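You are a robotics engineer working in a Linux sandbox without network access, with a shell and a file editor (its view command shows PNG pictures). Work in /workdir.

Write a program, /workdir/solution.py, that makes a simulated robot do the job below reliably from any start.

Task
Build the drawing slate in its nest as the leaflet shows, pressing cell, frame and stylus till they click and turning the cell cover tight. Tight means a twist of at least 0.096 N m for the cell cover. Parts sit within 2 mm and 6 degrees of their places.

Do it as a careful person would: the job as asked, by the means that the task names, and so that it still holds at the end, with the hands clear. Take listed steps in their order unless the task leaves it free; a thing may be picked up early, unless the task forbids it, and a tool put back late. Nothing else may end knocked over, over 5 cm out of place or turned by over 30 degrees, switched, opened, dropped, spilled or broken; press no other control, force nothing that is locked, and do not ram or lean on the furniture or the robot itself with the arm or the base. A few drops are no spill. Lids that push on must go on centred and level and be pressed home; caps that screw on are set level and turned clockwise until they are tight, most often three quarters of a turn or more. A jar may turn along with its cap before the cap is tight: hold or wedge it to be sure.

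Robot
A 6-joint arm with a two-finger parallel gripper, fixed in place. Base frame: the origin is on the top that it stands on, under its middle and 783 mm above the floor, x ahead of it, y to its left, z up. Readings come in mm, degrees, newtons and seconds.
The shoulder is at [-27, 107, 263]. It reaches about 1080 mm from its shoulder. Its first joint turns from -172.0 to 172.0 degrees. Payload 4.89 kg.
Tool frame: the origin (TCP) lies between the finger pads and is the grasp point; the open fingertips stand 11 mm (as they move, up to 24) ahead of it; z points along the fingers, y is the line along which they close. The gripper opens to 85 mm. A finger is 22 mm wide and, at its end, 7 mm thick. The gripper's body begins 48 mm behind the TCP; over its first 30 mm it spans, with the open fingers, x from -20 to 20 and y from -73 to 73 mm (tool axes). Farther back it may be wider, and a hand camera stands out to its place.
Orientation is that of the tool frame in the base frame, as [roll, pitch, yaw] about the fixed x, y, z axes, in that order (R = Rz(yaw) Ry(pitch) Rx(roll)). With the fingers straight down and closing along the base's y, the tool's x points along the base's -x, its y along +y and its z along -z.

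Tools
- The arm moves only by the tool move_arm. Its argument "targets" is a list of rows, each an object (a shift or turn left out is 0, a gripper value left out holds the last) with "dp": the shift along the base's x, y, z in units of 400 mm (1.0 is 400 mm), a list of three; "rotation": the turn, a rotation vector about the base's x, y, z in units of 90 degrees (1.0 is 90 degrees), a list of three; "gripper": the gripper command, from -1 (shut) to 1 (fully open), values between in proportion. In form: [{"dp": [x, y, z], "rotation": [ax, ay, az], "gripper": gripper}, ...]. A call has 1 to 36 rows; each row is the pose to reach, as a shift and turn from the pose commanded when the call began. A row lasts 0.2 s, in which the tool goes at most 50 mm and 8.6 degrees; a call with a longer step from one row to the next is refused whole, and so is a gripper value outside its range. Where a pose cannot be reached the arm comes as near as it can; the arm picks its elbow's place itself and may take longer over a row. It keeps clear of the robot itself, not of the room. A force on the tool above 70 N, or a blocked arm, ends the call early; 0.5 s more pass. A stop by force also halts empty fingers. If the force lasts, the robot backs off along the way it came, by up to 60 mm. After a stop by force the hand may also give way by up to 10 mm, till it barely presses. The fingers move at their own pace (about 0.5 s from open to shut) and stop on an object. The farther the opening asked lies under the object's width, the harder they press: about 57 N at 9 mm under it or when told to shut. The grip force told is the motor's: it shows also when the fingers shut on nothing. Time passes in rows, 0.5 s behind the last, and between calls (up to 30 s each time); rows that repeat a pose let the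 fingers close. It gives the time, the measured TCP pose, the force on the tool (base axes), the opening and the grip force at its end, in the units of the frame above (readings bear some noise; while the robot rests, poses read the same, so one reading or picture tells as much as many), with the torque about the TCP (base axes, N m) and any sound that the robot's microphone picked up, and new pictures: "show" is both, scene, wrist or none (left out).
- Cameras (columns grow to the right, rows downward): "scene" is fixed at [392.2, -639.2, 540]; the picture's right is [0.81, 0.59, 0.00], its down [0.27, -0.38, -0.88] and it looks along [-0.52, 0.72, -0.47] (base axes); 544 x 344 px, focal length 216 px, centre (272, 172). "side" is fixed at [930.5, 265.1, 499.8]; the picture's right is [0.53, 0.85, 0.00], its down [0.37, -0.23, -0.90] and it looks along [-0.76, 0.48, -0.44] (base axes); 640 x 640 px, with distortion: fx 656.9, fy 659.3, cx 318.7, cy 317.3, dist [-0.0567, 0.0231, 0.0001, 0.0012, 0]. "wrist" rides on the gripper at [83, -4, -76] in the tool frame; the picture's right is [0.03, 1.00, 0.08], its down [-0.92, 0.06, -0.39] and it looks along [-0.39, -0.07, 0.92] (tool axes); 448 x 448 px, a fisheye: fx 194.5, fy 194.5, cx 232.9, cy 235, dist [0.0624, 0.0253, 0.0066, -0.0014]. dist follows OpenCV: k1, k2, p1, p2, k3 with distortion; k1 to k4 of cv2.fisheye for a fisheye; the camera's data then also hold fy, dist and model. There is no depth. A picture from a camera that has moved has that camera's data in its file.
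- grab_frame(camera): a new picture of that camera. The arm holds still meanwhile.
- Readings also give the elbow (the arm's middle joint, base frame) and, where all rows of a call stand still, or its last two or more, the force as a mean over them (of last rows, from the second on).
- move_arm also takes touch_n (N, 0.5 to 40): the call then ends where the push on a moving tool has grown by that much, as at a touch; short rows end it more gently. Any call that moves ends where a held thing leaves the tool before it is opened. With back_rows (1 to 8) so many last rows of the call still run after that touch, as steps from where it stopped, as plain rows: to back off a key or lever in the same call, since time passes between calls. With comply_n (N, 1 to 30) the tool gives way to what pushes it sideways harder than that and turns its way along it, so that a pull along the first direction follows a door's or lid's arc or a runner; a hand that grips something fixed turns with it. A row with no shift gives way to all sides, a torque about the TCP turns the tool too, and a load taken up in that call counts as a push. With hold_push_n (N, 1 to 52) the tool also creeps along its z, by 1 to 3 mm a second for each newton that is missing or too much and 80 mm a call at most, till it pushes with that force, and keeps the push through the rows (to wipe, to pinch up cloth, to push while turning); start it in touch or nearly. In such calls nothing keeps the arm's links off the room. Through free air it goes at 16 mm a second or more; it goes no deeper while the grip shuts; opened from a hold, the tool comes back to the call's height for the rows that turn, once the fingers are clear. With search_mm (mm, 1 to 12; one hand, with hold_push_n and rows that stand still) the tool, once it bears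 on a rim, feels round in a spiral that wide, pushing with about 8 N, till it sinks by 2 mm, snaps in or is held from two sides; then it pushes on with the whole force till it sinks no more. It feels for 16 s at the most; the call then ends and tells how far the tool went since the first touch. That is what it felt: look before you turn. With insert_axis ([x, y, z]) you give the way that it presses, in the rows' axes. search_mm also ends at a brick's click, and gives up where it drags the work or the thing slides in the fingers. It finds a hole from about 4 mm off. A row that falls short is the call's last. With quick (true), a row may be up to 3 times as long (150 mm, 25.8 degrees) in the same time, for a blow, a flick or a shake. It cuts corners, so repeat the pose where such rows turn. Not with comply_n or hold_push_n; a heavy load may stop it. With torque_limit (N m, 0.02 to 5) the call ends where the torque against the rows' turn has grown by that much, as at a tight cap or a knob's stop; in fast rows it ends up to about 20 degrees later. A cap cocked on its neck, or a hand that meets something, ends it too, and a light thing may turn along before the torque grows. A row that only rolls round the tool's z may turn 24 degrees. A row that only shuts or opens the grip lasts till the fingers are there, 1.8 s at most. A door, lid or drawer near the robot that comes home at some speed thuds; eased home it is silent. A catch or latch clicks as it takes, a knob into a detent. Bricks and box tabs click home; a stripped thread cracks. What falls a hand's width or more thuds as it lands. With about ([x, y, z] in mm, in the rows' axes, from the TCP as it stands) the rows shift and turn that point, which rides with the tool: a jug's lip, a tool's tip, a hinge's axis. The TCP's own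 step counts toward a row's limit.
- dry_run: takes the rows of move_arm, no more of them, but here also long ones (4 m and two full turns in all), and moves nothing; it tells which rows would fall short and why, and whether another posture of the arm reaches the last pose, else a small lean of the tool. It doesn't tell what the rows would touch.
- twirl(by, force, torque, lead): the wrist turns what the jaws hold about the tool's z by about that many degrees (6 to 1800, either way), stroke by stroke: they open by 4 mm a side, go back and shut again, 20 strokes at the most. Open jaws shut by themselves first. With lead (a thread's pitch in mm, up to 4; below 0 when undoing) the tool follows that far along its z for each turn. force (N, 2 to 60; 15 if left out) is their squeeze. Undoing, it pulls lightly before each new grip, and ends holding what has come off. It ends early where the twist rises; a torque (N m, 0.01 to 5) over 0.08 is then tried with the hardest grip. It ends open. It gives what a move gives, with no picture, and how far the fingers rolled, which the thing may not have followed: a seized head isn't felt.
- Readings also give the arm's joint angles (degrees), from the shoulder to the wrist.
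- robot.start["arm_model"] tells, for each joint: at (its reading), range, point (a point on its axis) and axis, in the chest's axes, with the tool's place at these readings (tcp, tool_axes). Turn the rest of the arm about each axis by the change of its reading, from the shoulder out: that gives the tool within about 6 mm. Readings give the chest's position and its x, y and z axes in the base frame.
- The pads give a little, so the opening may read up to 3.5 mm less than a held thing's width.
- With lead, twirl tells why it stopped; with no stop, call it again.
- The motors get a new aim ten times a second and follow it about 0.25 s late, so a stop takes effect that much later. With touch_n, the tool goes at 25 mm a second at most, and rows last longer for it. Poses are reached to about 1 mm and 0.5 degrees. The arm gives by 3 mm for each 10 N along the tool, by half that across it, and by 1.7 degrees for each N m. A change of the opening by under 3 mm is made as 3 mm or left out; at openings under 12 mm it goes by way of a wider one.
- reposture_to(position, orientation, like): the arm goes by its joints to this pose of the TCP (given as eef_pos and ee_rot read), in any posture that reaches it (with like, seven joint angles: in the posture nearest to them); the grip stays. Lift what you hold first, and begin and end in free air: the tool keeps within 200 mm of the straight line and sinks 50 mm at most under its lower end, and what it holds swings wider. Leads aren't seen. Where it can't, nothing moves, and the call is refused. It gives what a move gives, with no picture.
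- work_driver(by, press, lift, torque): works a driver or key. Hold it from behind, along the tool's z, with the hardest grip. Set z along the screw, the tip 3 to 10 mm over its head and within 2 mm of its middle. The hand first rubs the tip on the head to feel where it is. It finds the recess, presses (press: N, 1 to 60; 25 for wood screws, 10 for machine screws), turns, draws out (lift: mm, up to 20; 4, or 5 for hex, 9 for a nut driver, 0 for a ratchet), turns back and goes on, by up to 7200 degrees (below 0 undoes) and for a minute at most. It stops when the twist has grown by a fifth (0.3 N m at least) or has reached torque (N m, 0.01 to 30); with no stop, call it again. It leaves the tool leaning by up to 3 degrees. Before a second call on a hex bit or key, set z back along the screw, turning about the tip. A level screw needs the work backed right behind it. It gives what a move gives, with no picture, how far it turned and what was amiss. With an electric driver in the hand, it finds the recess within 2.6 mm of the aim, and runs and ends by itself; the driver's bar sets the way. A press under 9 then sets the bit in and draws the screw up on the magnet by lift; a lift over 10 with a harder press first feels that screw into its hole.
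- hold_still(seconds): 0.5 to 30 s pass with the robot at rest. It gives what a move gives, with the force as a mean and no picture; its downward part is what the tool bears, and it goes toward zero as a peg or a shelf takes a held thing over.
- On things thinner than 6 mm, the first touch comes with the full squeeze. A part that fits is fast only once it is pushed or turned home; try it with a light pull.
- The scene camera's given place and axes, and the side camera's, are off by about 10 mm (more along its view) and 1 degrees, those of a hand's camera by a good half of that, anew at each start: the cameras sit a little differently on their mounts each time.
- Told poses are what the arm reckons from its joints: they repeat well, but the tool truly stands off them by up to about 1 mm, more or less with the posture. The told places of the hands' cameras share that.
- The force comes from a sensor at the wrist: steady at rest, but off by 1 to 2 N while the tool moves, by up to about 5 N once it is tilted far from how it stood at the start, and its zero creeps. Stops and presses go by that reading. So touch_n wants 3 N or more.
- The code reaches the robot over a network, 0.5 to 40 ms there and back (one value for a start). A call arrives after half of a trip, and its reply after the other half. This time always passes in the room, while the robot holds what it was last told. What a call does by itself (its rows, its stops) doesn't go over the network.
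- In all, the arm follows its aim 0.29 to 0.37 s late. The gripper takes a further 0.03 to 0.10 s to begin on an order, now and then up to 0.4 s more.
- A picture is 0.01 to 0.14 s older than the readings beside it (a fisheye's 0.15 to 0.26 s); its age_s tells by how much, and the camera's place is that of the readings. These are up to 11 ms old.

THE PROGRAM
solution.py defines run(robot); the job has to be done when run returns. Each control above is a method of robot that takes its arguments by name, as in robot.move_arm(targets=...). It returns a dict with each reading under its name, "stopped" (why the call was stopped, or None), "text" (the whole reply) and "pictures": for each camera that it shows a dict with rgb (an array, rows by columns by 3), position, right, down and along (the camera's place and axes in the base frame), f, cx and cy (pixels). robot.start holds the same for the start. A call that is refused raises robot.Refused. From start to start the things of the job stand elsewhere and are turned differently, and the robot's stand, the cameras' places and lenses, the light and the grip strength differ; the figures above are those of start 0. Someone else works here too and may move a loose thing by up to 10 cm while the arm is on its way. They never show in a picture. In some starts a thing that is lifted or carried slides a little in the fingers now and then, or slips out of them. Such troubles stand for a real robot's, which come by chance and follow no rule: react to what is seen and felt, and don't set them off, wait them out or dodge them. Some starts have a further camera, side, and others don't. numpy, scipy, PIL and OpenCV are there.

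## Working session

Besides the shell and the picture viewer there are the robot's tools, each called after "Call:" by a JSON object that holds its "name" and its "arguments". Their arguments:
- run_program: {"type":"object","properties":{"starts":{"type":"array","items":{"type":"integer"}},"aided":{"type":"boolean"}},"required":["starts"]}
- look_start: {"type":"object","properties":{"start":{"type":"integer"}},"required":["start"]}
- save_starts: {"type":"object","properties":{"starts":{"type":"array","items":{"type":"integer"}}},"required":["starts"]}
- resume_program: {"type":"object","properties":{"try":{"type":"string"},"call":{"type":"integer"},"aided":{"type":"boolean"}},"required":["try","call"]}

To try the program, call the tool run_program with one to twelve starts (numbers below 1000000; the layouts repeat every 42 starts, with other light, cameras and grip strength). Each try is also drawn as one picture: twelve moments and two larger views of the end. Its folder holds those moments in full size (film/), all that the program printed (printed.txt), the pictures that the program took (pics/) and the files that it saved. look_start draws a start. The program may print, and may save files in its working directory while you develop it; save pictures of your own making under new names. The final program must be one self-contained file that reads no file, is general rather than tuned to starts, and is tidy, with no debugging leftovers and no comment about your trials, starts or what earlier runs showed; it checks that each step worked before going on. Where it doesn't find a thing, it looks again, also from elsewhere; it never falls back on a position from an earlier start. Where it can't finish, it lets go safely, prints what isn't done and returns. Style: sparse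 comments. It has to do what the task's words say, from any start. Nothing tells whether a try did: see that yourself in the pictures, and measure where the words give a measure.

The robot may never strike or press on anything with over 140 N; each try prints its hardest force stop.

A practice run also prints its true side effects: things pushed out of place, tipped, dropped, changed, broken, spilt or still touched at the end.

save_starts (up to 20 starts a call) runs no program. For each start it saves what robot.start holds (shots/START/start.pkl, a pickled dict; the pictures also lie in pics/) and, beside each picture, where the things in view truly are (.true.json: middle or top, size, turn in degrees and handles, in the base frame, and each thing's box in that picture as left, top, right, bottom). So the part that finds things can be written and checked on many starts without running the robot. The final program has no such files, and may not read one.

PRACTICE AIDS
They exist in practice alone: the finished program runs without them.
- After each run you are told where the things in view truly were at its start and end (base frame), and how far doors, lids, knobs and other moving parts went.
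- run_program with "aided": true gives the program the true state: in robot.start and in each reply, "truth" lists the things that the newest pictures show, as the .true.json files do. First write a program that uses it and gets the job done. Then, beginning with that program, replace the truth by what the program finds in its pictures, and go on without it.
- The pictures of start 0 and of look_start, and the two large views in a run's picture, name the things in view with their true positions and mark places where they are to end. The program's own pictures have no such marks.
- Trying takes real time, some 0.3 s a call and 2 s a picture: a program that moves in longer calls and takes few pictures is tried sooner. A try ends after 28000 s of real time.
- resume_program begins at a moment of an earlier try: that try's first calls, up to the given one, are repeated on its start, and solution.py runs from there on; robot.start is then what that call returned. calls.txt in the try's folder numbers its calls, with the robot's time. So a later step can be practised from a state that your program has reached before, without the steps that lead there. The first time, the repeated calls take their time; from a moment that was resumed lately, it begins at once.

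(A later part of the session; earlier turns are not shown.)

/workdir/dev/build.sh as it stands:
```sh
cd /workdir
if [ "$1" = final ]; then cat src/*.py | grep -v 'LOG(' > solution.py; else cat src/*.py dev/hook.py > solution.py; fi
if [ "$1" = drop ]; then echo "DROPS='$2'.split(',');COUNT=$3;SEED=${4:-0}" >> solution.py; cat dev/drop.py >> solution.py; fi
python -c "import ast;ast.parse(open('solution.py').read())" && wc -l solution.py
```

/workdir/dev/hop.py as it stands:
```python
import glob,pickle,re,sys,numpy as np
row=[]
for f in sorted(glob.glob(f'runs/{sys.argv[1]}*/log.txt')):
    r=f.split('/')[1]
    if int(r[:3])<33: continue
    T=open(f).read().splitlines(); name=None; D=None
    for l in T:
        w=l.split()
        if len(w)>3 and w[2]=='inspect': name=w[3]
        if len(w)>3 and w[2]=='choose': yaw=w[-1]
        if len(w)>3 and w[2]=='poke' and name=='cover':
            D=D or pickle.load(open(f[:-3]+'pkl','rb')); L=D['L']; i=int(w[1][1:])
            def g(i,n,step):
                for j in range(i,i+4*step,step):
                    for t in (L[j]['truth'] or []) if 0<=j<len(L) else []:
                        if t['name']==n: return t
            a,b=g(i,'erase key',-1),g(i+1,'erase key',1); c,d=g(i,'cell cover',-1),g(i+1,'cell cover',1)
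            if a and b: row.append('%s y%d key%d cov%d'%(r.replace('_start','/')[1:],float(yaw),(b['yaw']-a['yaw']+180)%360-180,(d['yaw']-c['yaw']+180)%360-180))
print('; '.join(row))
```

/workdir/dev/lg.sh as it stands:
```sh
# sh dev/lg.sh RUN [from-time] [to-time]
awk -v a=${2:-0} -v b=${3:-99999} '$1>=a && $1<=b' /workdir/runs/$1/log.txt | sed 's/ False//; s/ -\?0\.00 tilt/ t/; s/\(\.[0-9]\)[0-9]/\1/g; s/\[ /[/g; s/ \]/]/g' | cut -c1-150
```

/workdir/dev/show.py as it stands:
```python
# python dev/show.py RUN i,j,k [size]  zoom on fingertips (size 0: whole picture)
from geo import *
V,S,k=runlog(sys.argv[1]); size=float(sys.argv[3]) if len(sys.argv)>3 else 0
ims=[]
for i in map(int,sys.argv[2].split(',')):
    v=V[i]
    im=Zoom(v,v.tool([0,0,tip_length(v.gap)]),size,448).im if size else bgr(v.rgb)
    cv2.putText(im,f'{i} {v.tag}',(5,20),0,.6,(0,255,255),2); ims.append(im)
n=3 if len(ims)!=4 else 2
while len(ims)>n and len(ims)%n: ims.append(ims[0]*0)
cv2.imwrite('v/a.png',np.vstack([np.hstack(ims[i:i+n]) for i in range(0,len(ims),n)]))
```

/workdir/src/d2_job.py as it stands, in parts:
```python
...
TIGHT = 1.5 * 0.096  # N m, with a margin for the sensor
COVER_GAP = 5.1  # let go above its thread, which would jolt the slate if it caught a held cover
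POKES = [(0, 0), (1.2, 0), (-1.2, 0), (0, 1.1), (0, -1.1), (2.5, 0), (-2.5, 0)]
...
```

Call:
{"name": "run_program", "arguments": {"starts": [85,91,97,98,102,105,106,107], "aided": true}}

```text
start 85: the program ran to its end; ended at 1075 s after 601 calls; force stops 0; side effects: none; picture: runs/069_start85/film.png
truly, at the start (base frame, mm): round magnet middle [331.0, 836.0, 6.0], turned -132.0 degrees; round magnet middle [293.0, 744.0, 6.0], turned -123.0 degrees; slate circuit board middle [128.0, 551.0, 6.0], turned 83.0 degrees; erase key middle [246.0, 796.0, -3.0], turned -107.0 degrees; lock slider middle [228.0, 608.0, -2.0], turned -64.0 degrees; screen panel middle [110.0, 448.0, 6.0], turned -112.0 degrees; coin cell middle [259.0, 651.0, 5.0], turned 67.0 degrees; slate frame middle [50.0, 557.0, 7.0], turned -110.0 degrees; cell cover middle [353.0, 747.0, -3.0], turned 25.0 degrees; stylus middle [277.0, 500.0, -6.0], turned 49.0 degrees; front shell middle [-176.0, 604.0, 1.0], turned 79.0 degrees; battery middle [-159.0, 647.0, 0.0], turned -99.0 degrees; toy handle number two middle [-171.0, 648.0, -3.0], turned -99.0 degrees; slate parts board middle [82.0, 497.0, -1.0], turned 78.0 degrees
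truly, at the end (base frame, mm): round magnet middle [148.0, 762.0, 3.0], turned 139.0 degrees; round magnet middle [139.0, 722.0, 3.0], turned -139.0 degrees; slate circuit board middle [160.0, 807.0, 7.0], turned 75.0 degrees; erase key middle [176.0, 802.0, 12.0], turned -74.0 degrees; lock slider middle [186.0, 764.0, 8.0], turned -103.0 degrees; screen panel middle [144.0, 742.0, 8.0], turned -104.0 degrees; coin cell middle [146.0, 810.0, 8.0], turned 24.0 degrees; slate frame middle [148.0, 758.0, 13.0], turned 77.0 degrees; cell cover middle [145.0, 810.0, 17.0], turned -34.0 degrees; stylus middle [111.0, 750.0, 18.0], turned 77.0 degrees; slate back middle [148.0, 758.0, 4.0], turned 77.0 degrees; small parts board middle [303.0, 769.0, -3.0], turned 71.0 degrees; slate parts board middle [82.0, 496.0, -1.0], turned 77.0 degrees; battery middle [-159.0, 647.0, 0.0], turned -99.0 degrees; toy handle number two middle [-171.0, 648.0, -3.0], turned -99.0 degrees; front shell middle [-176.0, 604.0, 1.0], turned 79.0 degrees
troubles 2

start 91: the program ran to its end; ended at 975 s after 539 calls; force stops 0; side effects: none; picture: runs/069_start91/film.png
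truly, at the start (base frame, mm): round magnet middle [599.0, -423.0, 7.0], turned -36.0 degrees; round magnet middle [673.0, -486.0, 7.0], turned 155.0 degrees; slate circuit board middle [499.0, -339.0, 7.0], turned -41.0 degrees; erase key middle [524.0, -440.0, -2.0], turned -73.0 degrees; lock slider middle [642.0, -440.0, 6.0], turned 34.0 degrees; screen panel middle [405.0, -272.0, 7.0], turned 127.0 degrees; coin cell middle [745.0, -543.0, 6.0], turned -38.0 degrees; slate frame middle [587.0, -228.0, 6.0], turned 148.0 degrees; cell cover middle [644.0, -532.0, -1.0], turned 25.0 degrees; stylus middle [442.0, -124.0, 1.0], turned 166.0 degrees
truly, at the end (base frame, mm): round magnet middle [730.0, -358.0, 4.0], turned 21.0 degrees; round magnet middle [695.0, -335.0, 4.0], turned -149.0 degrees; slate circuit board middle [768.0, -383.0, 8.0], turned -33.0 degrees; erase key middle [759.0, -397.0, 14.0], turned -90.0 degrees; lock slider middle [720.0, -394.0, 10.0], turned -33.0 degrees; screen panel middle [712.0, -347.0, 10.0], turned 147.0 degrees; coin cell middle [776.0, -371.0, 9.0], turned 178.0 degrees; slate frame middle [727.0, -356.0, 15.0], turned -33.0 degrees; cell cover middle [776.0, -371.0, 19.0], turned 31.0 degrees; stylus middle [731.0, -318.0, 20.0], turned -33.0 degrees; small parts board middle [690.0, -500.0, -2.0], turned -38.0 degrees; slate back middle [727.0, -356.0, 6.0], turned -33.0 degrees; slate parts board middle [459.0, -271.0, 1.0], turned -32.0 degrees; slate leaflet middle [1007.0, -527.0, 135.0], turned -33.0 degrees; battery middle [724.0, -29.0, 2.0], turned 151.0 degrees; toy handle number two middle [730.0, -19.0, -2.0], turned 151.0 degrees
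troubles 1

start 97: the program ran to its end; ended at 994 s after 534 calls; force stops 0; side effects: none; picture: runs/069_start97/film.png
truly, at the start (base frame, mm): round magnet middle [468.0, -606.0, 10.0], turned 131.0 degrees; round magnet middle [611.0, -754.0, 10.0], turned -52.0 degrees; slate circuit board middle [427.0, -407.0, 8.0], turned 127.0 degrees; erase key middle [400.0, -557.0, -1.0], turned 28.0 degrees; lock slider middle [598.0, -379.0, 1.0], turned 68.0 degrees; screen panel middle [360.0, -326.0, 8.0], turned 128.0 degrees; coin cell middle [542.0, -677.0, 9.0], turned -32.0 degrees; slate frame middle [483.0, -258.0, 13.0], turned 166.0 degrees; cell cover middle [579.0, -709.0, 6.0], turned -114.0 degrees; stylus middle [276.0, -444.0, -3.0], turned 102.0 degrees; front shell middle [676.0, -183.0, 3.0], turned -46.0 degrees; battery middle [701.0, -221.0, 3.0], turned 136.0 degrees; toy handle number two middle [709.0, -214.0, -1.0], turned 136.0 degrees; slate parts board middle [408.0, -335.0, 2.0], turned -50.0 degrees
truly, at the end (base frame, mm): round magnet middle [590.0, -508.0, 5.0], turned 154.0 degrees; round magnet middle [617.0, -540.0, 5.0], turned -52.0 degrees; slate circuit board middle [648.0, -574.0, 9.0], turned -48.0 degrees; erase key middle [635.0, -586.0, 15.0], turned 96.0 degrees; lock slider middle [598.0, -572.0, 11.0], turned 132.0 degrees; screen panel middle [603.0, -524.0, 11.0], turned 131.0 degrees; coin cell middle [658.0, -564.0, 10.0], turned -16.0 degrees; slate frame middle [615.0, -537.0, 16.0], turned -48.0 degrees; cell cover middle [659.0, -564.0, 20.0], turned -132.0 degrees; stylus middle [629.0, -501.0, 21.0], turned -48.0 degrees; slate back middle [615.0, -537.0, 7.0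], turned -48.0 degrees; small parts board middle [558.0, -697.0, 0.0], turned -45.0 degrees; slate parts board middle [408.0, -335.0, 2.0], turned -50.0 degrees; slate leaflet middle [838.0, -777.0, 127.0], turned -48.0 degrees; battery middle [701.0, -221.0, 3.0], turned 136.0 degrees; toy handle number two middle [709.0, -214.0, -1.0], turned 136.0 degrees
troubles 0

start 98: the program ran to its end; ended at 1023 s after 557 calls; force stops 0; side effects: none; picture: runs/069_start98/film.png
truly, at the start (base frame, mm): round magnet middle [746.0, -98.0, 9.0], turned 174.0 degrees; round magnet middle [944.0, -107.0, 9.0], turned -9.0 degrees; slate circuit board middle [643.0, -23.0, 12.0], turned -179.0 degrees; erase key middle [832.0, -44.0, 1.0], turned -56.0 degrees; lock slider middle [754.0, 144.0, 3.0], turned 57.0 degrees; screen panel middle [523.0, 3.0, 11.0], turned 170.0 degrees; coin cell middle [846.0, -99.0, 8.0], turned 7.0 degrees; slate frame middle [448.0, 90.0, 10.0], turned -141.0 degrees; cell cover middle [934.0, -167.0, 2.0], turned -37.0 degrees; stylus middle [508.0, -88.0, 5.0], turned 91.0 degrees; slate parts board middle [575.0, 26.0, 4.0], turned -11.0 degrees; small parts board middle [870.0, -103.0, 1.0], turned -3.0 degrees
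truly, at the end (base frame, mm): round magnet middle [828.0, 36.0, 8.0], turned -129.0 degrees; round magnet middle [781.0, 39.0, 8.0], turned -12.0 degrees; slate circuit board middle [879.0, 33.0, 13.0], turned -3.0 degrees; erase key middle [877.0, 14.0, 19.0], turned 16.0 degrees; lock slider middle [837.0, -5.0, 14.0], turned -4.0 degrees; screen panel middle [804.0, 38.0, 14.0], turned 176.0 degrees; coin cell middle [880.0, 49.0, 14.0], turned 43.0 degrees; slate frame middle [823.0, 37.0, 19.0], turned -4.0 degrees; cell cover middle [880.0, 49.0, 25.0], turned -25.0 degrees; stylus middle [807.0, 76.0, 25.0], turned -4.0 degrees; slate back middle [823.0, 37.0, 10.0], turned -4.0 degrees; small parts board middle [870.0, -103.0, 1.0], turned -3.0 degrees; slate parts board middle [575.0, 26.0, 4.0], turned -11.0 degrees; slate leaflet middle [1156.0, 30.0, 125.0], turned -5.0 degrees; battery middle [663.0, 323.0, 4.0], turned 180.0 degrees; toy handle number two middle [663.0, 334.0, 0.0], turned 180.0 degrees
troubles 2

start 102: the program ran to its end; ended at 969 s after 532 calls; force stops 0; side effects: none; picture: runs/069_start102/film.png
truly, at the start (base frame, mm): round magnet middle [205.0, 678.0, 11.0], turned 94.0 degrees; round magnet middle [233.0, 880.0, 11.0], turned -95.0 degrees; slate circuit board middle [92.0, 563.0, 11.0], turned -114.0 degrees; erase key middle [286.0, 895.0, 1.0], turned -7.0 degrees; lock slider middle [277.0, 759.0, 4.0], turned -129.0 degrees; screen panel middle [86.0, 452.0, 11.0], turned -104.0 degrees; coin cell middle [219.0, 782.0, 10.0], turned 110.0 degrees; slate frame middle [-45.0, 479.0, 11.0], turned -7.0 degrees; cell cover middle [166.0, 825.0, 2.0], turned 131.0 degrees; stylus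 middle [126.0, 639.0, -1.0], turned -176.0 degrees; slate parts board middle [53.0, 499.0, 4.0], turned 84.0 degrees
truly, at the end (base frame, mm): round magnet middle [74.0, 776.0, 8.0], turned 176.0 degrees; round magnet middle [68.0, 734.0, 8.0], turned -103.0 degrees; slate circuit board middle [81.0, 822.0, 12.0], turned 84.0 degrees; erase key middle [98.0, 820.0, 17.0], turned -42.0 degrees; lock slider middle [112.0, 782.0, 14.0], turned -98.0 degrees; screen panel middle [71.0, 755.0, 14.0], turned -98.0 degrees; coin cell middle [66.0, 824.0, 13.0], turned 114.0 degrees; slate frame middle [74.0, 772.0, 18.0], turned 82.0 degrees; cell cover middle [66.0, 825.0, 23.0], turned 133.0 degrees; stylus middle [37.0, 760.0, 24.0], turned 82.0 degrees; slate back middle [74.0, 772.0, 9.0], turned 82.0 degrees; slate parts board middle [53.0, 499.0, 4.0], turned 84.0 degrees; small parts board middle [223.0, 806.0, 2.0], turned 82.0 degrees; battery middle [-222.0, 633.0, 5.0], turned -94.0 degrees; toy handle number two middle [-234.0, 634.0, 1.0], turned -94.0 degrees; front shell middle [-235.0, 590.0, 5.0], turned 84.0 degrees
troubles 0

start 105: the program ran to its end; ended at 881 s after 513 calls; force stops 0; side effects: none; picture: runs/069_start105/film.png
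truly, at the start (base frame, mm): round magnet middle [261.0, 688.0, 6.0], turned 56.0 degrees; round magnet middle [283.0, 789.0, 6.0], turned -67.0 degrees; slate circuit board middle [155.0, 600.0, 8.0], turned -81.0 degrees; erase key middle [193.0, 379.0, -2.0], turned -58.0 degrees; lock slider middle [17.0, 722.0, 0.0], turned -43.0 degrees; screen panel middle [129.0, 488.0, 7.0], turned -98.0 degrees; coin cell middle [310.0, 895.0, 5.0], turned -91.0 degrees; slate frame middle [26.0, 569.0, 10.0], turned 61.0 degrees; cell cover middle [208.0, 782.0, -2.0], turned 133.0 degrees; stylus middle [228.0, 590.0, 1.0], turned 97.0 degrees; slate parts board middle [109.0, 538.0, 0.0], turned 78.0 degrees
truly, at the end (base frame, mm): round magnet middle [125.0, 791.0, 4.0], turned 136.0 degrees; round magnet middle [117.0, 748.0, 4.0], turned -77.0 degrees; slate circuit board middle [134.0, 839.0, 8.0], turned 79.0 degrees; erase key middle [151.0, 836.0, 14.0], turned -52.0 degrees; lock slider middle [164.0, 796.0, 10.0], turned -101.0 degrees; screen panel middle [121.0, 769.0, 10.0], turned -101.0 degrees; coin cell middle [119.0, 842.0, 10.0], turned -133.0 degrees; slate frame middle [125.0, 787.0, 15.0], turned 79.0 degrees; cell cover middle [119.0, 841.0, 20.0], turned -137.0 degrees; stylus middle [86.0, 776.0, 20.0], turned 80.0 degrees; slate back middle [125.0, 787.0, 6.0], turned 79.0 degrees; small parts board middle [291.0, 816.0, -2.0], turned 78.0 degrees; slate parts board middle [109.0, 538.0, 0.0], turned 78.0 degrees; slate leaflet middle [162.0, 1109.0, 122.0], turned 79.0 degrees; battery middle [-176.0, 660.0, 1.0], turned -96.0 degrees; toy handle number two middle [-188.0, 661.0, -2.0], turned -96.0 degrees
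troubles 1

start 106: the program ran to its end; ended at 811 s after 466 calls; force stops 0; side effects: none; picture: runs/069_start106/film.png
truly, at the start (base frame, mm): round magnet middle [223.0, 688.0, 5.0], turned -128.0 degrees; round magnet middle [242.0, 777.0, 5.0], turned 78.0 degrees; slate circuit board middle [156.0, 596.0, 6.0], turned 98.0 degrees; erase key middle [274.0, 586.0, -4.0], turned -176.0 degrees; lock slider middle [296.0, 804.0, -2.0], turned -122.0 degrees; screen panel middle [152.0, 484.0, 5.0], turned -85.0 degrees; coin cell middle [259.0, 869.0, 4.0], turned 101.0 degrees; slate frame middle [-27.0, 591.0, 3.0], turned -3.0 degrees; cell cover middle [177.0, 743.0, -3.0], turned 71.0 degrees; stylus middle [222.0, 526.0, 6.0], turned 86.0 degrees
truly, at the end (base frame, mm): round magnet middle [104.0, 780.0, 3.0], turned -48.0 degrees; round magnet middle [97.0, 739.0, 3.0], turned 159.0 degrees; slate circuit board middle [111.0, 826.0, 7.0], turned 80.0 degrees; erase key middle [127.0, 823.0, 12.0], turned -111.0 degrees; lock slider middle [141.0, 786.0, 8.0], turned -98.0 degrees; screen panel middle [100.0, 760.0, 8.0], turned -99.0 degrees; coin cell middle [97.0, 829.0, 8.0], turned 173.0 degrees; slate frame middle [103.0, 777.0, 13.0], turned 81.0 degrees; cell cover middle [97.0, 828.0, 17.0], turned 83.0 degrees; stylus middle [67.0, 765.0, 18.0], turned 81.0 degrees; slate back middle [103.0, 777.0, 4.0], turned 81.0 degrees; small parts board middle [247.0, 800.0, -3.0], turned 78.0 degrees; slate parts board middle [122.0, 533.0, -1.0], turned 86.0 degrees; battery middle [-196.0, 643.0, 0.0], turned -95.0 degrees; toy handle number two middle [-207.0, 644.0, -4.0], turned -95.0 degrees; front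 shell middle [-210.0, 600.0, 0.0], turned 83.0 degrees
troubles 0

start 107: the program ran to its end; ended at 937 s after 514 calls; force stops 0; side effects: none; picture: runs/069_start107/film.png
truly, at the start (base frame, mm): round magnet middle [171.0, 690.0, 11.0], turned 72.0 degrees; round magnet middle [192.0, 899.0, 11.0], turned -92.0 degrees; slate circuit board middle [88.0, 570.0, 13.0], turned 80.0 degrees; erase key middle [217.0, 762.0, 3.0], turned -160.0 degrees; lock slider middle [201.0, 808.0, 11.0], turned 117.0 degrees; screen panel middle [81.0, 453.0, 13.0], turned 69.0 degrees; coin cell middle [179.0, 797.0, 11.0], turned 80.0 degrees; slate frame middle [-84.0, 477.0, 13.0], turned 122.0 degrees; cell cover middle [189.0, 834.0, 9.0], turned -49.0 degrees; stylus middle [109.0, 646.0, 0.0], turned 171.0 degrees; slate parts board middle [49.0, 500.0, 6.0], turned 87.0 degrees; front shell middle [-261.0, 582.0, 7.0], turned 87.0 degrees; battery middle [-251.0, 626.0, 7.0], turned -91.0 degrees; battery lead middle [-287.0, 607.0, 13.0]; toy handle number two middle [-263.0, 627.0, 3.0], turned -91.0 degrees; slate back middle [37.0, 781.0, 11.0], turned 85.0 degrees
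truly, at the end (base frame, mm): round magnet middle [33.0, 740.0, 10.0], turned 160.0 degrees; round magnet middle [37.0, 785.0, 10.0], turned -68.0 degrees; slate circuit board middle [42.0, 836.0, 14.0], turned 85.0 degrees; erase key middle [61.0, 833.0, 20.0], turned -46.0 degrees; lock slider middle [78.0, 794.0, 16.0], turned 85.0 degrees; screen panel middle [35.0, 763.0, 16.0], turned 85.0 degrees; coin cell middle [26.0, 837.0, 15.0], turned 46.0 degrees; slate frame middle [37.0, 781.0, 21.0], turned 85.0 degrees; cell cover middle [26.0, 837.0, 26.0], turned 9.0 degrees; stylus middle [-2.0, 766.0, 27.0], turned 85.0 degrees; slate back middle [37.0, 781.0, 11.0], turned 85.0 degrees; small parts board middle [184.0, 823.0, 3.0], turned 85.0 degrees; slate parts board middle [49.0, 500.0, 6.0], turned 87.0 degrees; battery middle [-251.0, 626.0, 7.0], turned -91.0 degrees; toy handle number two middle [-263.0, 627.0, 3.0], turned -91.0 degrees; front shell middle [-268.0, 914.0, 7.0], turned 78.0 degrees
troubles 0
```

```bash
cd /workdir && python dev/sum.py 069; python dev/hop.py 069; grep -H TROUBLE runs/069_*/log.txt | cut -c6-140; sh dev/lg.sh 069_start85 200 400 | grep -v " pre " | cut -c1-110
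```

```text
069_start102 snaps 3 twist ['1.80'] repokes 0 slid [] cost ['204:59', '239:36', '724:44'] Fmax 20 ok
069_start105 snaps 3 twist ['1.60'] repokes 0 slid [] cost [] Fmax 33 ok
      517 #74 screen it slipped out of the fingers
069_start106 snaps 3 twist ['1.70'] repokes 0 slid [] cost [] Fmax 45 ok
069_start107 snaps 3 twist ['1.60'] repokes 0 slid ['430:2.00'] cost [] Fmax 22 ok
069_start85 snaps 3 twist ['1.60'] repokes 0 slid [] cost ['227:96'] Fmax 37 ok
      254 #36 board it slipped out of the fingers
      293 #42 board it slipped out of the fingers
069_start91 snaps 3 twist ['1.60'] repokes 0 slid [] cost ['228:31'] Fmax 44 ok
      491 #66 key the key is off its seat
069_start97 snaps 3 twist ['1.60'] repokes 0 slid [] cost ['228:27', '880:101'] Fmax 34 ok
069_start98 snaps 3 twist ['1.70'] repokes 0 slid ['434:2.50', '501:2.50', '564:4.00'] cost ['741:33'] Fmax 27 ok
      732 #96 cover the cover is off its seat
      946 #107 stylus something is in the way beside the stylus
69/102 y15 key0 cov-1; 69/105 y-44 key0 cov0; 69/106 y-59 key0 cov-1; 69/107 y-59 key0 cov0; 69/85 y-59 key0 cov0; 69/91 y-74 key0 cov1; 69/97 y-59 key0 cov1; 69/98 y-44 key-1 cov-1; 69/98 y-44 key0 cov0
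069_start105/log.txt:  517 #74 TROUBLE screen it slipped out of the fingers
069_start85/log.txt:  254 #36 TROUBLE board it slipped out of the fingers
069_start85/log.txt:  293 #42 TROUBLE board it slipped out of the fingers
069_start91/log.txt:  491 #66 TROUBLE key the key is off its seat
069_start98/log.txt:  732 #96 TROUBLE cover the cover is off its seat
069_start98/log.txt:  946 #107 TROUBLE stylus something is in the way beside the stylus
  202 #30 inspect magnet [3.2 -0.6 3.1] -76.5 0.0 [0.6 0.7] | err [0.2 -0.7 0.0] t 0
  202 #30 CHECK magnet [-0.4 -0.6 0.8] -76.5 0.2
  210 #30 press magnet -0.1
  212 #30 HEIGHT magnet -0.1 
  221 #32 inspect board [-205.5 -28.6 6.4] 6.3 0.0 [0.6 0.6] | err [0.0 0.5 -0.4] -0.1 tilt 0
  227 #34 inspect frame [-218.3 49.1 3.3] 173.5 3.4 [0.8 0.8] | err [-0.1 0.2 -0.2] 0.1 tilt 4
  227 #34 choose 96.5 17.4 [1.0 -18.8 26.6] lean 12.0 yaw -60.0
  253 #36 grip [0.1 0. -2.1] -0.2 17.8 | hand [20.7 6.6 -3.2] -118 tilt 2
  254 #36 TROUBLE board it slipped out of the fingers
  264 #38 inspect board [-205.3 -30.6 6.] 3.7 0.0 [0.6 0.6] | err [0.0 0.3 -0.8] 0.3 tilt 0
  270 #40 inspect frame [-218.5 48.8 3.4] 173.5 3.3 [0.8 0.8] | err [0.0 -0.0 -0.2] 0.1 tilt 4
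  270 #40 choose 2.9 19.5 [-5.6 -33.1 25.8] lean 0.0 yaw -6.4
  291 #42 grip [-0.1 -0. -0.1] -0.4 20.2 | hand [6.6 -33.0 -4.6] 0 tilt 4
  293 #42 TROUBLE board it slipped out of the fingers
  303 #44 inspect board [-205.4 -30.6 6.0] 3.9 0.0 [0.7 0.6] | err [0.0 0.2 -0.8] 0.4 tilt 0
  310 #47 inspect frame [-218.8 49.2 3.4] 173.3 3.4 [0.7 0.7] | err [-0.4 0.7 -0.2] -0.1 tilt 4
  310 #47 choose 4.3 19.5 [-18.7 -33.1 25.8] lean 0.0 yaw -6.7
  322 #49 grip [-0.7 0. 0.5] -0.4 20.2 | hand [19.1 -33.5 -5.3] 0 tilt 4
  329 #50 shelved [-0.2 0.0 -1.7] | hand [19.6 -33.8 -4.4] 0 tilt 1
  341 #52 inspect board [-205.3 -30.5 5.9] 3.9 0.0 [0.7 0.6] | err [-0.0 0.3 -0.8] 0.5 tilt 0
  341 #52 choose 15.7 57.9 [-4.9 0. 16.7] lean 6.0 yaw -0.0
  359 #54 grip [0.1 -0. 3.0] 0.0 20.2 | hand [-3.2 0.3 -8.3] 180 tilt 0
  363 #55 carried 0.0 | hand [-3.2 -0.0 -7.8] -180 tilt 0
  376 #56 poke 0 0 [-0.5 -0.2 -2.6] slid 0.0
  391 #58 inspect board [49.6 0.0 5.8] 0.0 0.0 [0.6 0.6] | err [-0.5 0.4 -1.2] -0.3 tilt 0
  391 #58 CHECK board [0.0 0.0 -0.7] 0.0 0.2
```

```bash
cd /workdir && sh dev/lg.sh 069_start98 690 800 | grep -v " pre " | cut -c1-110; sh dev/lg.sh 069_start98 920 1100 | grep -v " pre " | cut -c1-110; echo; sh dev/lg.sh 069_start97 870 1000 | grep -v " pre " | cut -c1-110; python dev/show.py 069_start98 94,95,96,107 | tail -1
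```

```text
  693 #90 touched -1.4
  697 #91 grip [-0.2 -0. -0.0] -0.3 15.8 | hand [-1.2 -0.2 -8.1] 150 tilt 0
  705 #92 carried -0.3 | hand [-0.3 0.4 -7.6] 151 tilt 0
  712 #93 poke 0 0 [0.1 0.1 -5.1] slid 0.0
  732 #96 inspect cover [56.1 12.5 16.4] 105.1 12.1 [0.8 0.5 0.7] | err [-1.1 -0.4 -0.7] t 13
  732 #96 CHECK cover [-0.2 -3.8 1.4] 104.9 12.1
  732 #96 TROUBLE cover the cover is off its seat
  741 #98 inspect cover [56.2 12.2 16.2] 105.0 12.2 [0.7 0.7] | err [-0.9 -0.7 -0.9] t 13
  741 #98 CHECK cover [-0.0 -4.1 1.2] 104.8 12.2
  741 #98 choose 33.3 29.8 [-2.2 0.5 25.9] lean 12.0 yaw -44.7
  762 #99 touched 1.1
  766 #100 grip [-0.1 -0. -2.0] 0.2 16.1 | hand [6.5 0.3 -5.0] -166 tilt 14
  772 #101 carried 0.2 | hand [6.4 0.6 -4.6] -167 tilt 2
  780 #102 poke 0 0 [-1.1 0.1 -5.9] slid 1.0
  795 #104 inspect cover [55.8 17.0 17.6] 148.3 0.0 [0.8 0.4] | err [-0.9 -0.4 -0.4] t 0
  795 #104 CHECK cover [-0.4 0.6 2.6] 148.1 0.0
  926 #104 press cover -0.2
  928 #104 HEIGHT cover -0.2 
  935 #106 inspect stylus [-304.6 -147.8 -1.3] 94.5 0.2 [0.8 0.6] | err [-0.8 0.1 0.1] 0.2 tilt 5
  935 #106 choose 6.5 8.4 [0. 0. 25.2] lean 0.0 yaw 0.2
  946 #107 touched 11.4
  946 #107 TROUBLE stylus something is in the way beside the stylus
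  954 #109 inspect stylus [-304.7 -148.1 -1.0] 94.6 0.3 [0.8 0.7] | err [-0.9 -0.1 0.4] -0.6 tilt 6
  954 #109 choose 10.0 8.4 [-12.6 0. 25.2] lean 0.0 yaw 0.2
  972 #111 grip [-0.0 0. 1.8] -0.5 41.8 | hand [-12.8 -0.9 -4.8] 180 tilt 10
  978 #112 carried -0.5 | hand [-13.6 0.4 -5.0] -180 tilt 10
  990 #113 poke 0 0 [0.3 0.4 -1.2] slid 0.0
 1000 #115 inspect stylus [-18.1 37.5 17.5] 0.1 1.4 [0.8 0.8] | err [-0.1 -0.5 -1.1] -0.1 tilt 15
 1000 #115 CHECK stylus [0.6 -0.1 -0.5] -0.1 1.4
 1008 #115 press stylus -0.4
 1010 #115 push 8 -0.7 snap
 1013 #115 HEIGHT stylus -0.1 snap

  870 #104 press cover -0.5
  872 #104 HEIGHT cover -0.5 
  880 #106 inspect stylus [-295.1 -192.6 -6.2] 150.7 0.4 [0.8 0.6] | err [-0.7 -0.5 0.3] 0.3 tilt 0
  880 #106 choose 101.7 7.5 [0. 0. 25.1] lean 0.0 yaw -151.0
  901 #107 touched -1.0
  905 #108 grip [0.4 0. 1.1] 0.0 19.5 | hand [0.9 0.0 -3.8] 0 tilt 5
  916 #109 shelved [0.2 -0.8 0.4] | hand [-0.8 0.1 -4.2] 0 tilt 5
  926 #111 inspect stylus [-17.4 -0.2 13.0] 28.7 0.0 [0.7 0.7] | err [0.4 -0.5 0.4] 0.3 tilt 18
  926 #111 choose 6.6 7.5 [0. 0. 25.1] lean 0.0 yaw 0.1
  944 #113 grip [0.0 0. 0.8] -0.2 47.9 | hand [0.4 -0.0 -2.3] 180 tilt 15
  948 #114 carried -0.2 | hand [1.1 -0.3 -3.3] -180 tilt 15
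  960 #115 poke 0 0 [0.4 0.3 -1.0] slid 0.0
  970 #117 inspect stylus [-17.3 34.2 15.6] 0.3 0.3 [0.8 0.8] | err [0.2 -0.7 -0.8] -0.0 tilt 15
  970 #117 CHECK stylus [-0.5 -0.0 -0.4] 0.1 0.3
  978 #117 press stylus -0.5
  980 #117 push 8 -0.7 snap
  983 #117 HEIGHT stylus -0.2 snap
```

View /workdir/v/a.png

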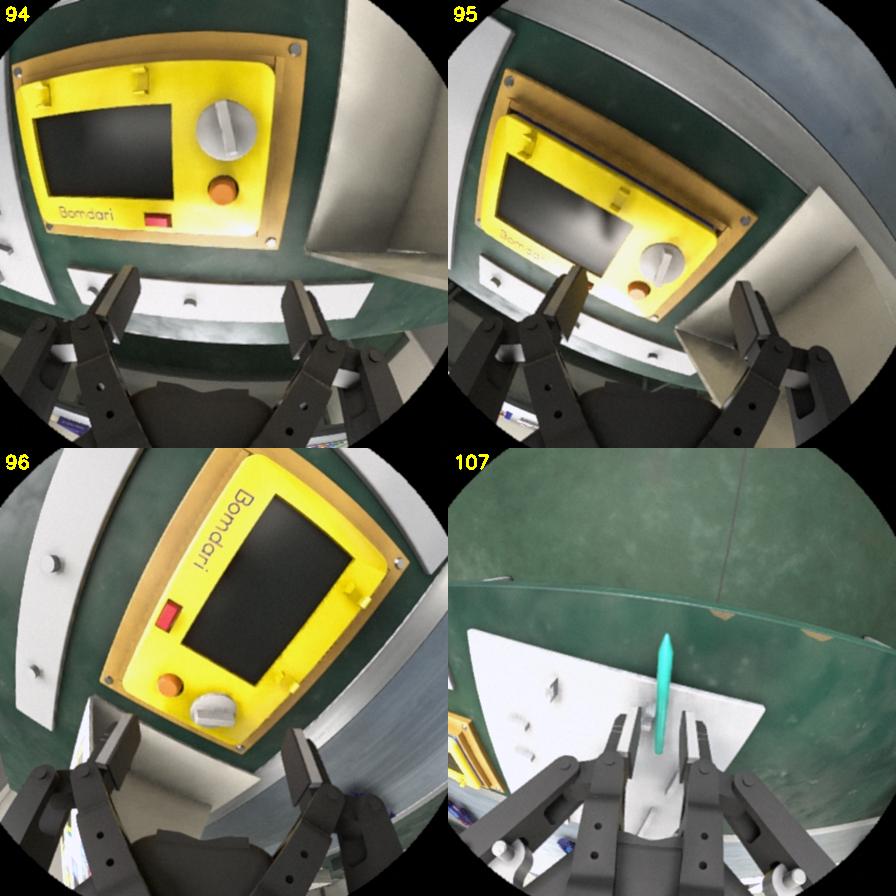

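```bash
cd /workdir && sed -i 's/^COVER_GAP = 5.1/COVER_GAP = 4.8/' src/d2_job.py && cp -r src bak/src_070 && sh dev/build.sh final && python dev/unused.py; awk 'length>120' solution.py; grep -n -E "LOG|truth|open\(|pickle|print\(|TODO|debug" solution.py; grep -n "#" solution.py | cut -c1-150; sed -n 1,32p solution.py
```

```text
1684 solution.py
1683:        print(f"Stopped: {error}. Not done: {', '.join(step.name for step in job.todo) or 'the last check'}.")
24:# ---------------------------------------------------------------- geometry
103:# ---------------------------------------------------------------- hand camera
229:# ---------------------------------------------------------------- fitting shapes to pictures
231:VIVID = np.float32([[1.8, -0.8, 0], [-0.8, 1.8, 0], [0, 0, 1]])  # sets dark grey off against the dark green bench
387:# ---------------------------------------------------------------- the parts (mm, at nominal size, from their feet)
425:    at: tuple           # the point midway between the fingertips
428:    spare: float        # how much higher the fingers would still hold
430:    seats: bool = True  # whether the fingers have room to open at the seat
439:    period: int             # the turn that leaves it the same, 0 if it is round
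441:    yaws: range = range(1)  # the turns to try when matching it
443:    fair: float = 0.5       # the score from which a rough match counts
444:    sure: float = 0.42      # the share of its edges that a close fit has to find
445:    sunk: float = 0.0       # how much of it the seat hides
446:    falls: tuple = ()       # the turns that lay it on a side
447:    body: Pose = None       # its own frame, if it lies on its side
590:# ---------------------------------------------------------------- spotting parts
742:# ---------------------------------------------------------------- arm
744:GIVE = 0.29  # mm for each newton along the tool
923:# ---------------------------------------------------------------- the bench and where things are on it
1181:# ---------------------------------------------------------------- choosing a grip
1226:# ---------------------------------------------------------------- the job
1231:    carrier: str   # the part that its seat is on
1233:    depth: float   # the height from which it enters the seat
1234:    slack: float   # how far above the seat it may be let go
1235:    top: float     # the height at which the fingers feel it
1249:TIGHT = 1.5 * 0.096  # N m, with a margin for the sensor
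1250:COVER_GAP = 4.8  # let go above its thread, which would jolt the slate if it caught a held cover
1363:        if seen.part.name == "stylus":  # it cannot roll from the diagonals of the frame's window
"""Builds the pocket drawing slate in its nest, guided by the hand camera and by touch."""
import itertools
from contextlib import suppress
from dataclasses import dataclass, replace
from functools import lru_cache, partial

import cv2
import numpy as np
from numpy.linalg import norm
from scipy.spatial.transform import Rotation

UP = np.array([0.0, 0.0, 1.0])
QUARTER = np.array([[0.0, -1.0], [1.0, 0.0]])


class Trouble(Exception):
    """A move did not work out; it can be tried again."""


class Missing(Exception):
    """The job cannot go on."""


# ---------------------------------------------------------------- geometry

def turn(vector):
    return Rotation.from_rotvec(vector, degrees=True).as_matrix()


def turn_of(matrix):
    return Rotation.from_matrix(matrix).as_rotvec(degrees=True)
```

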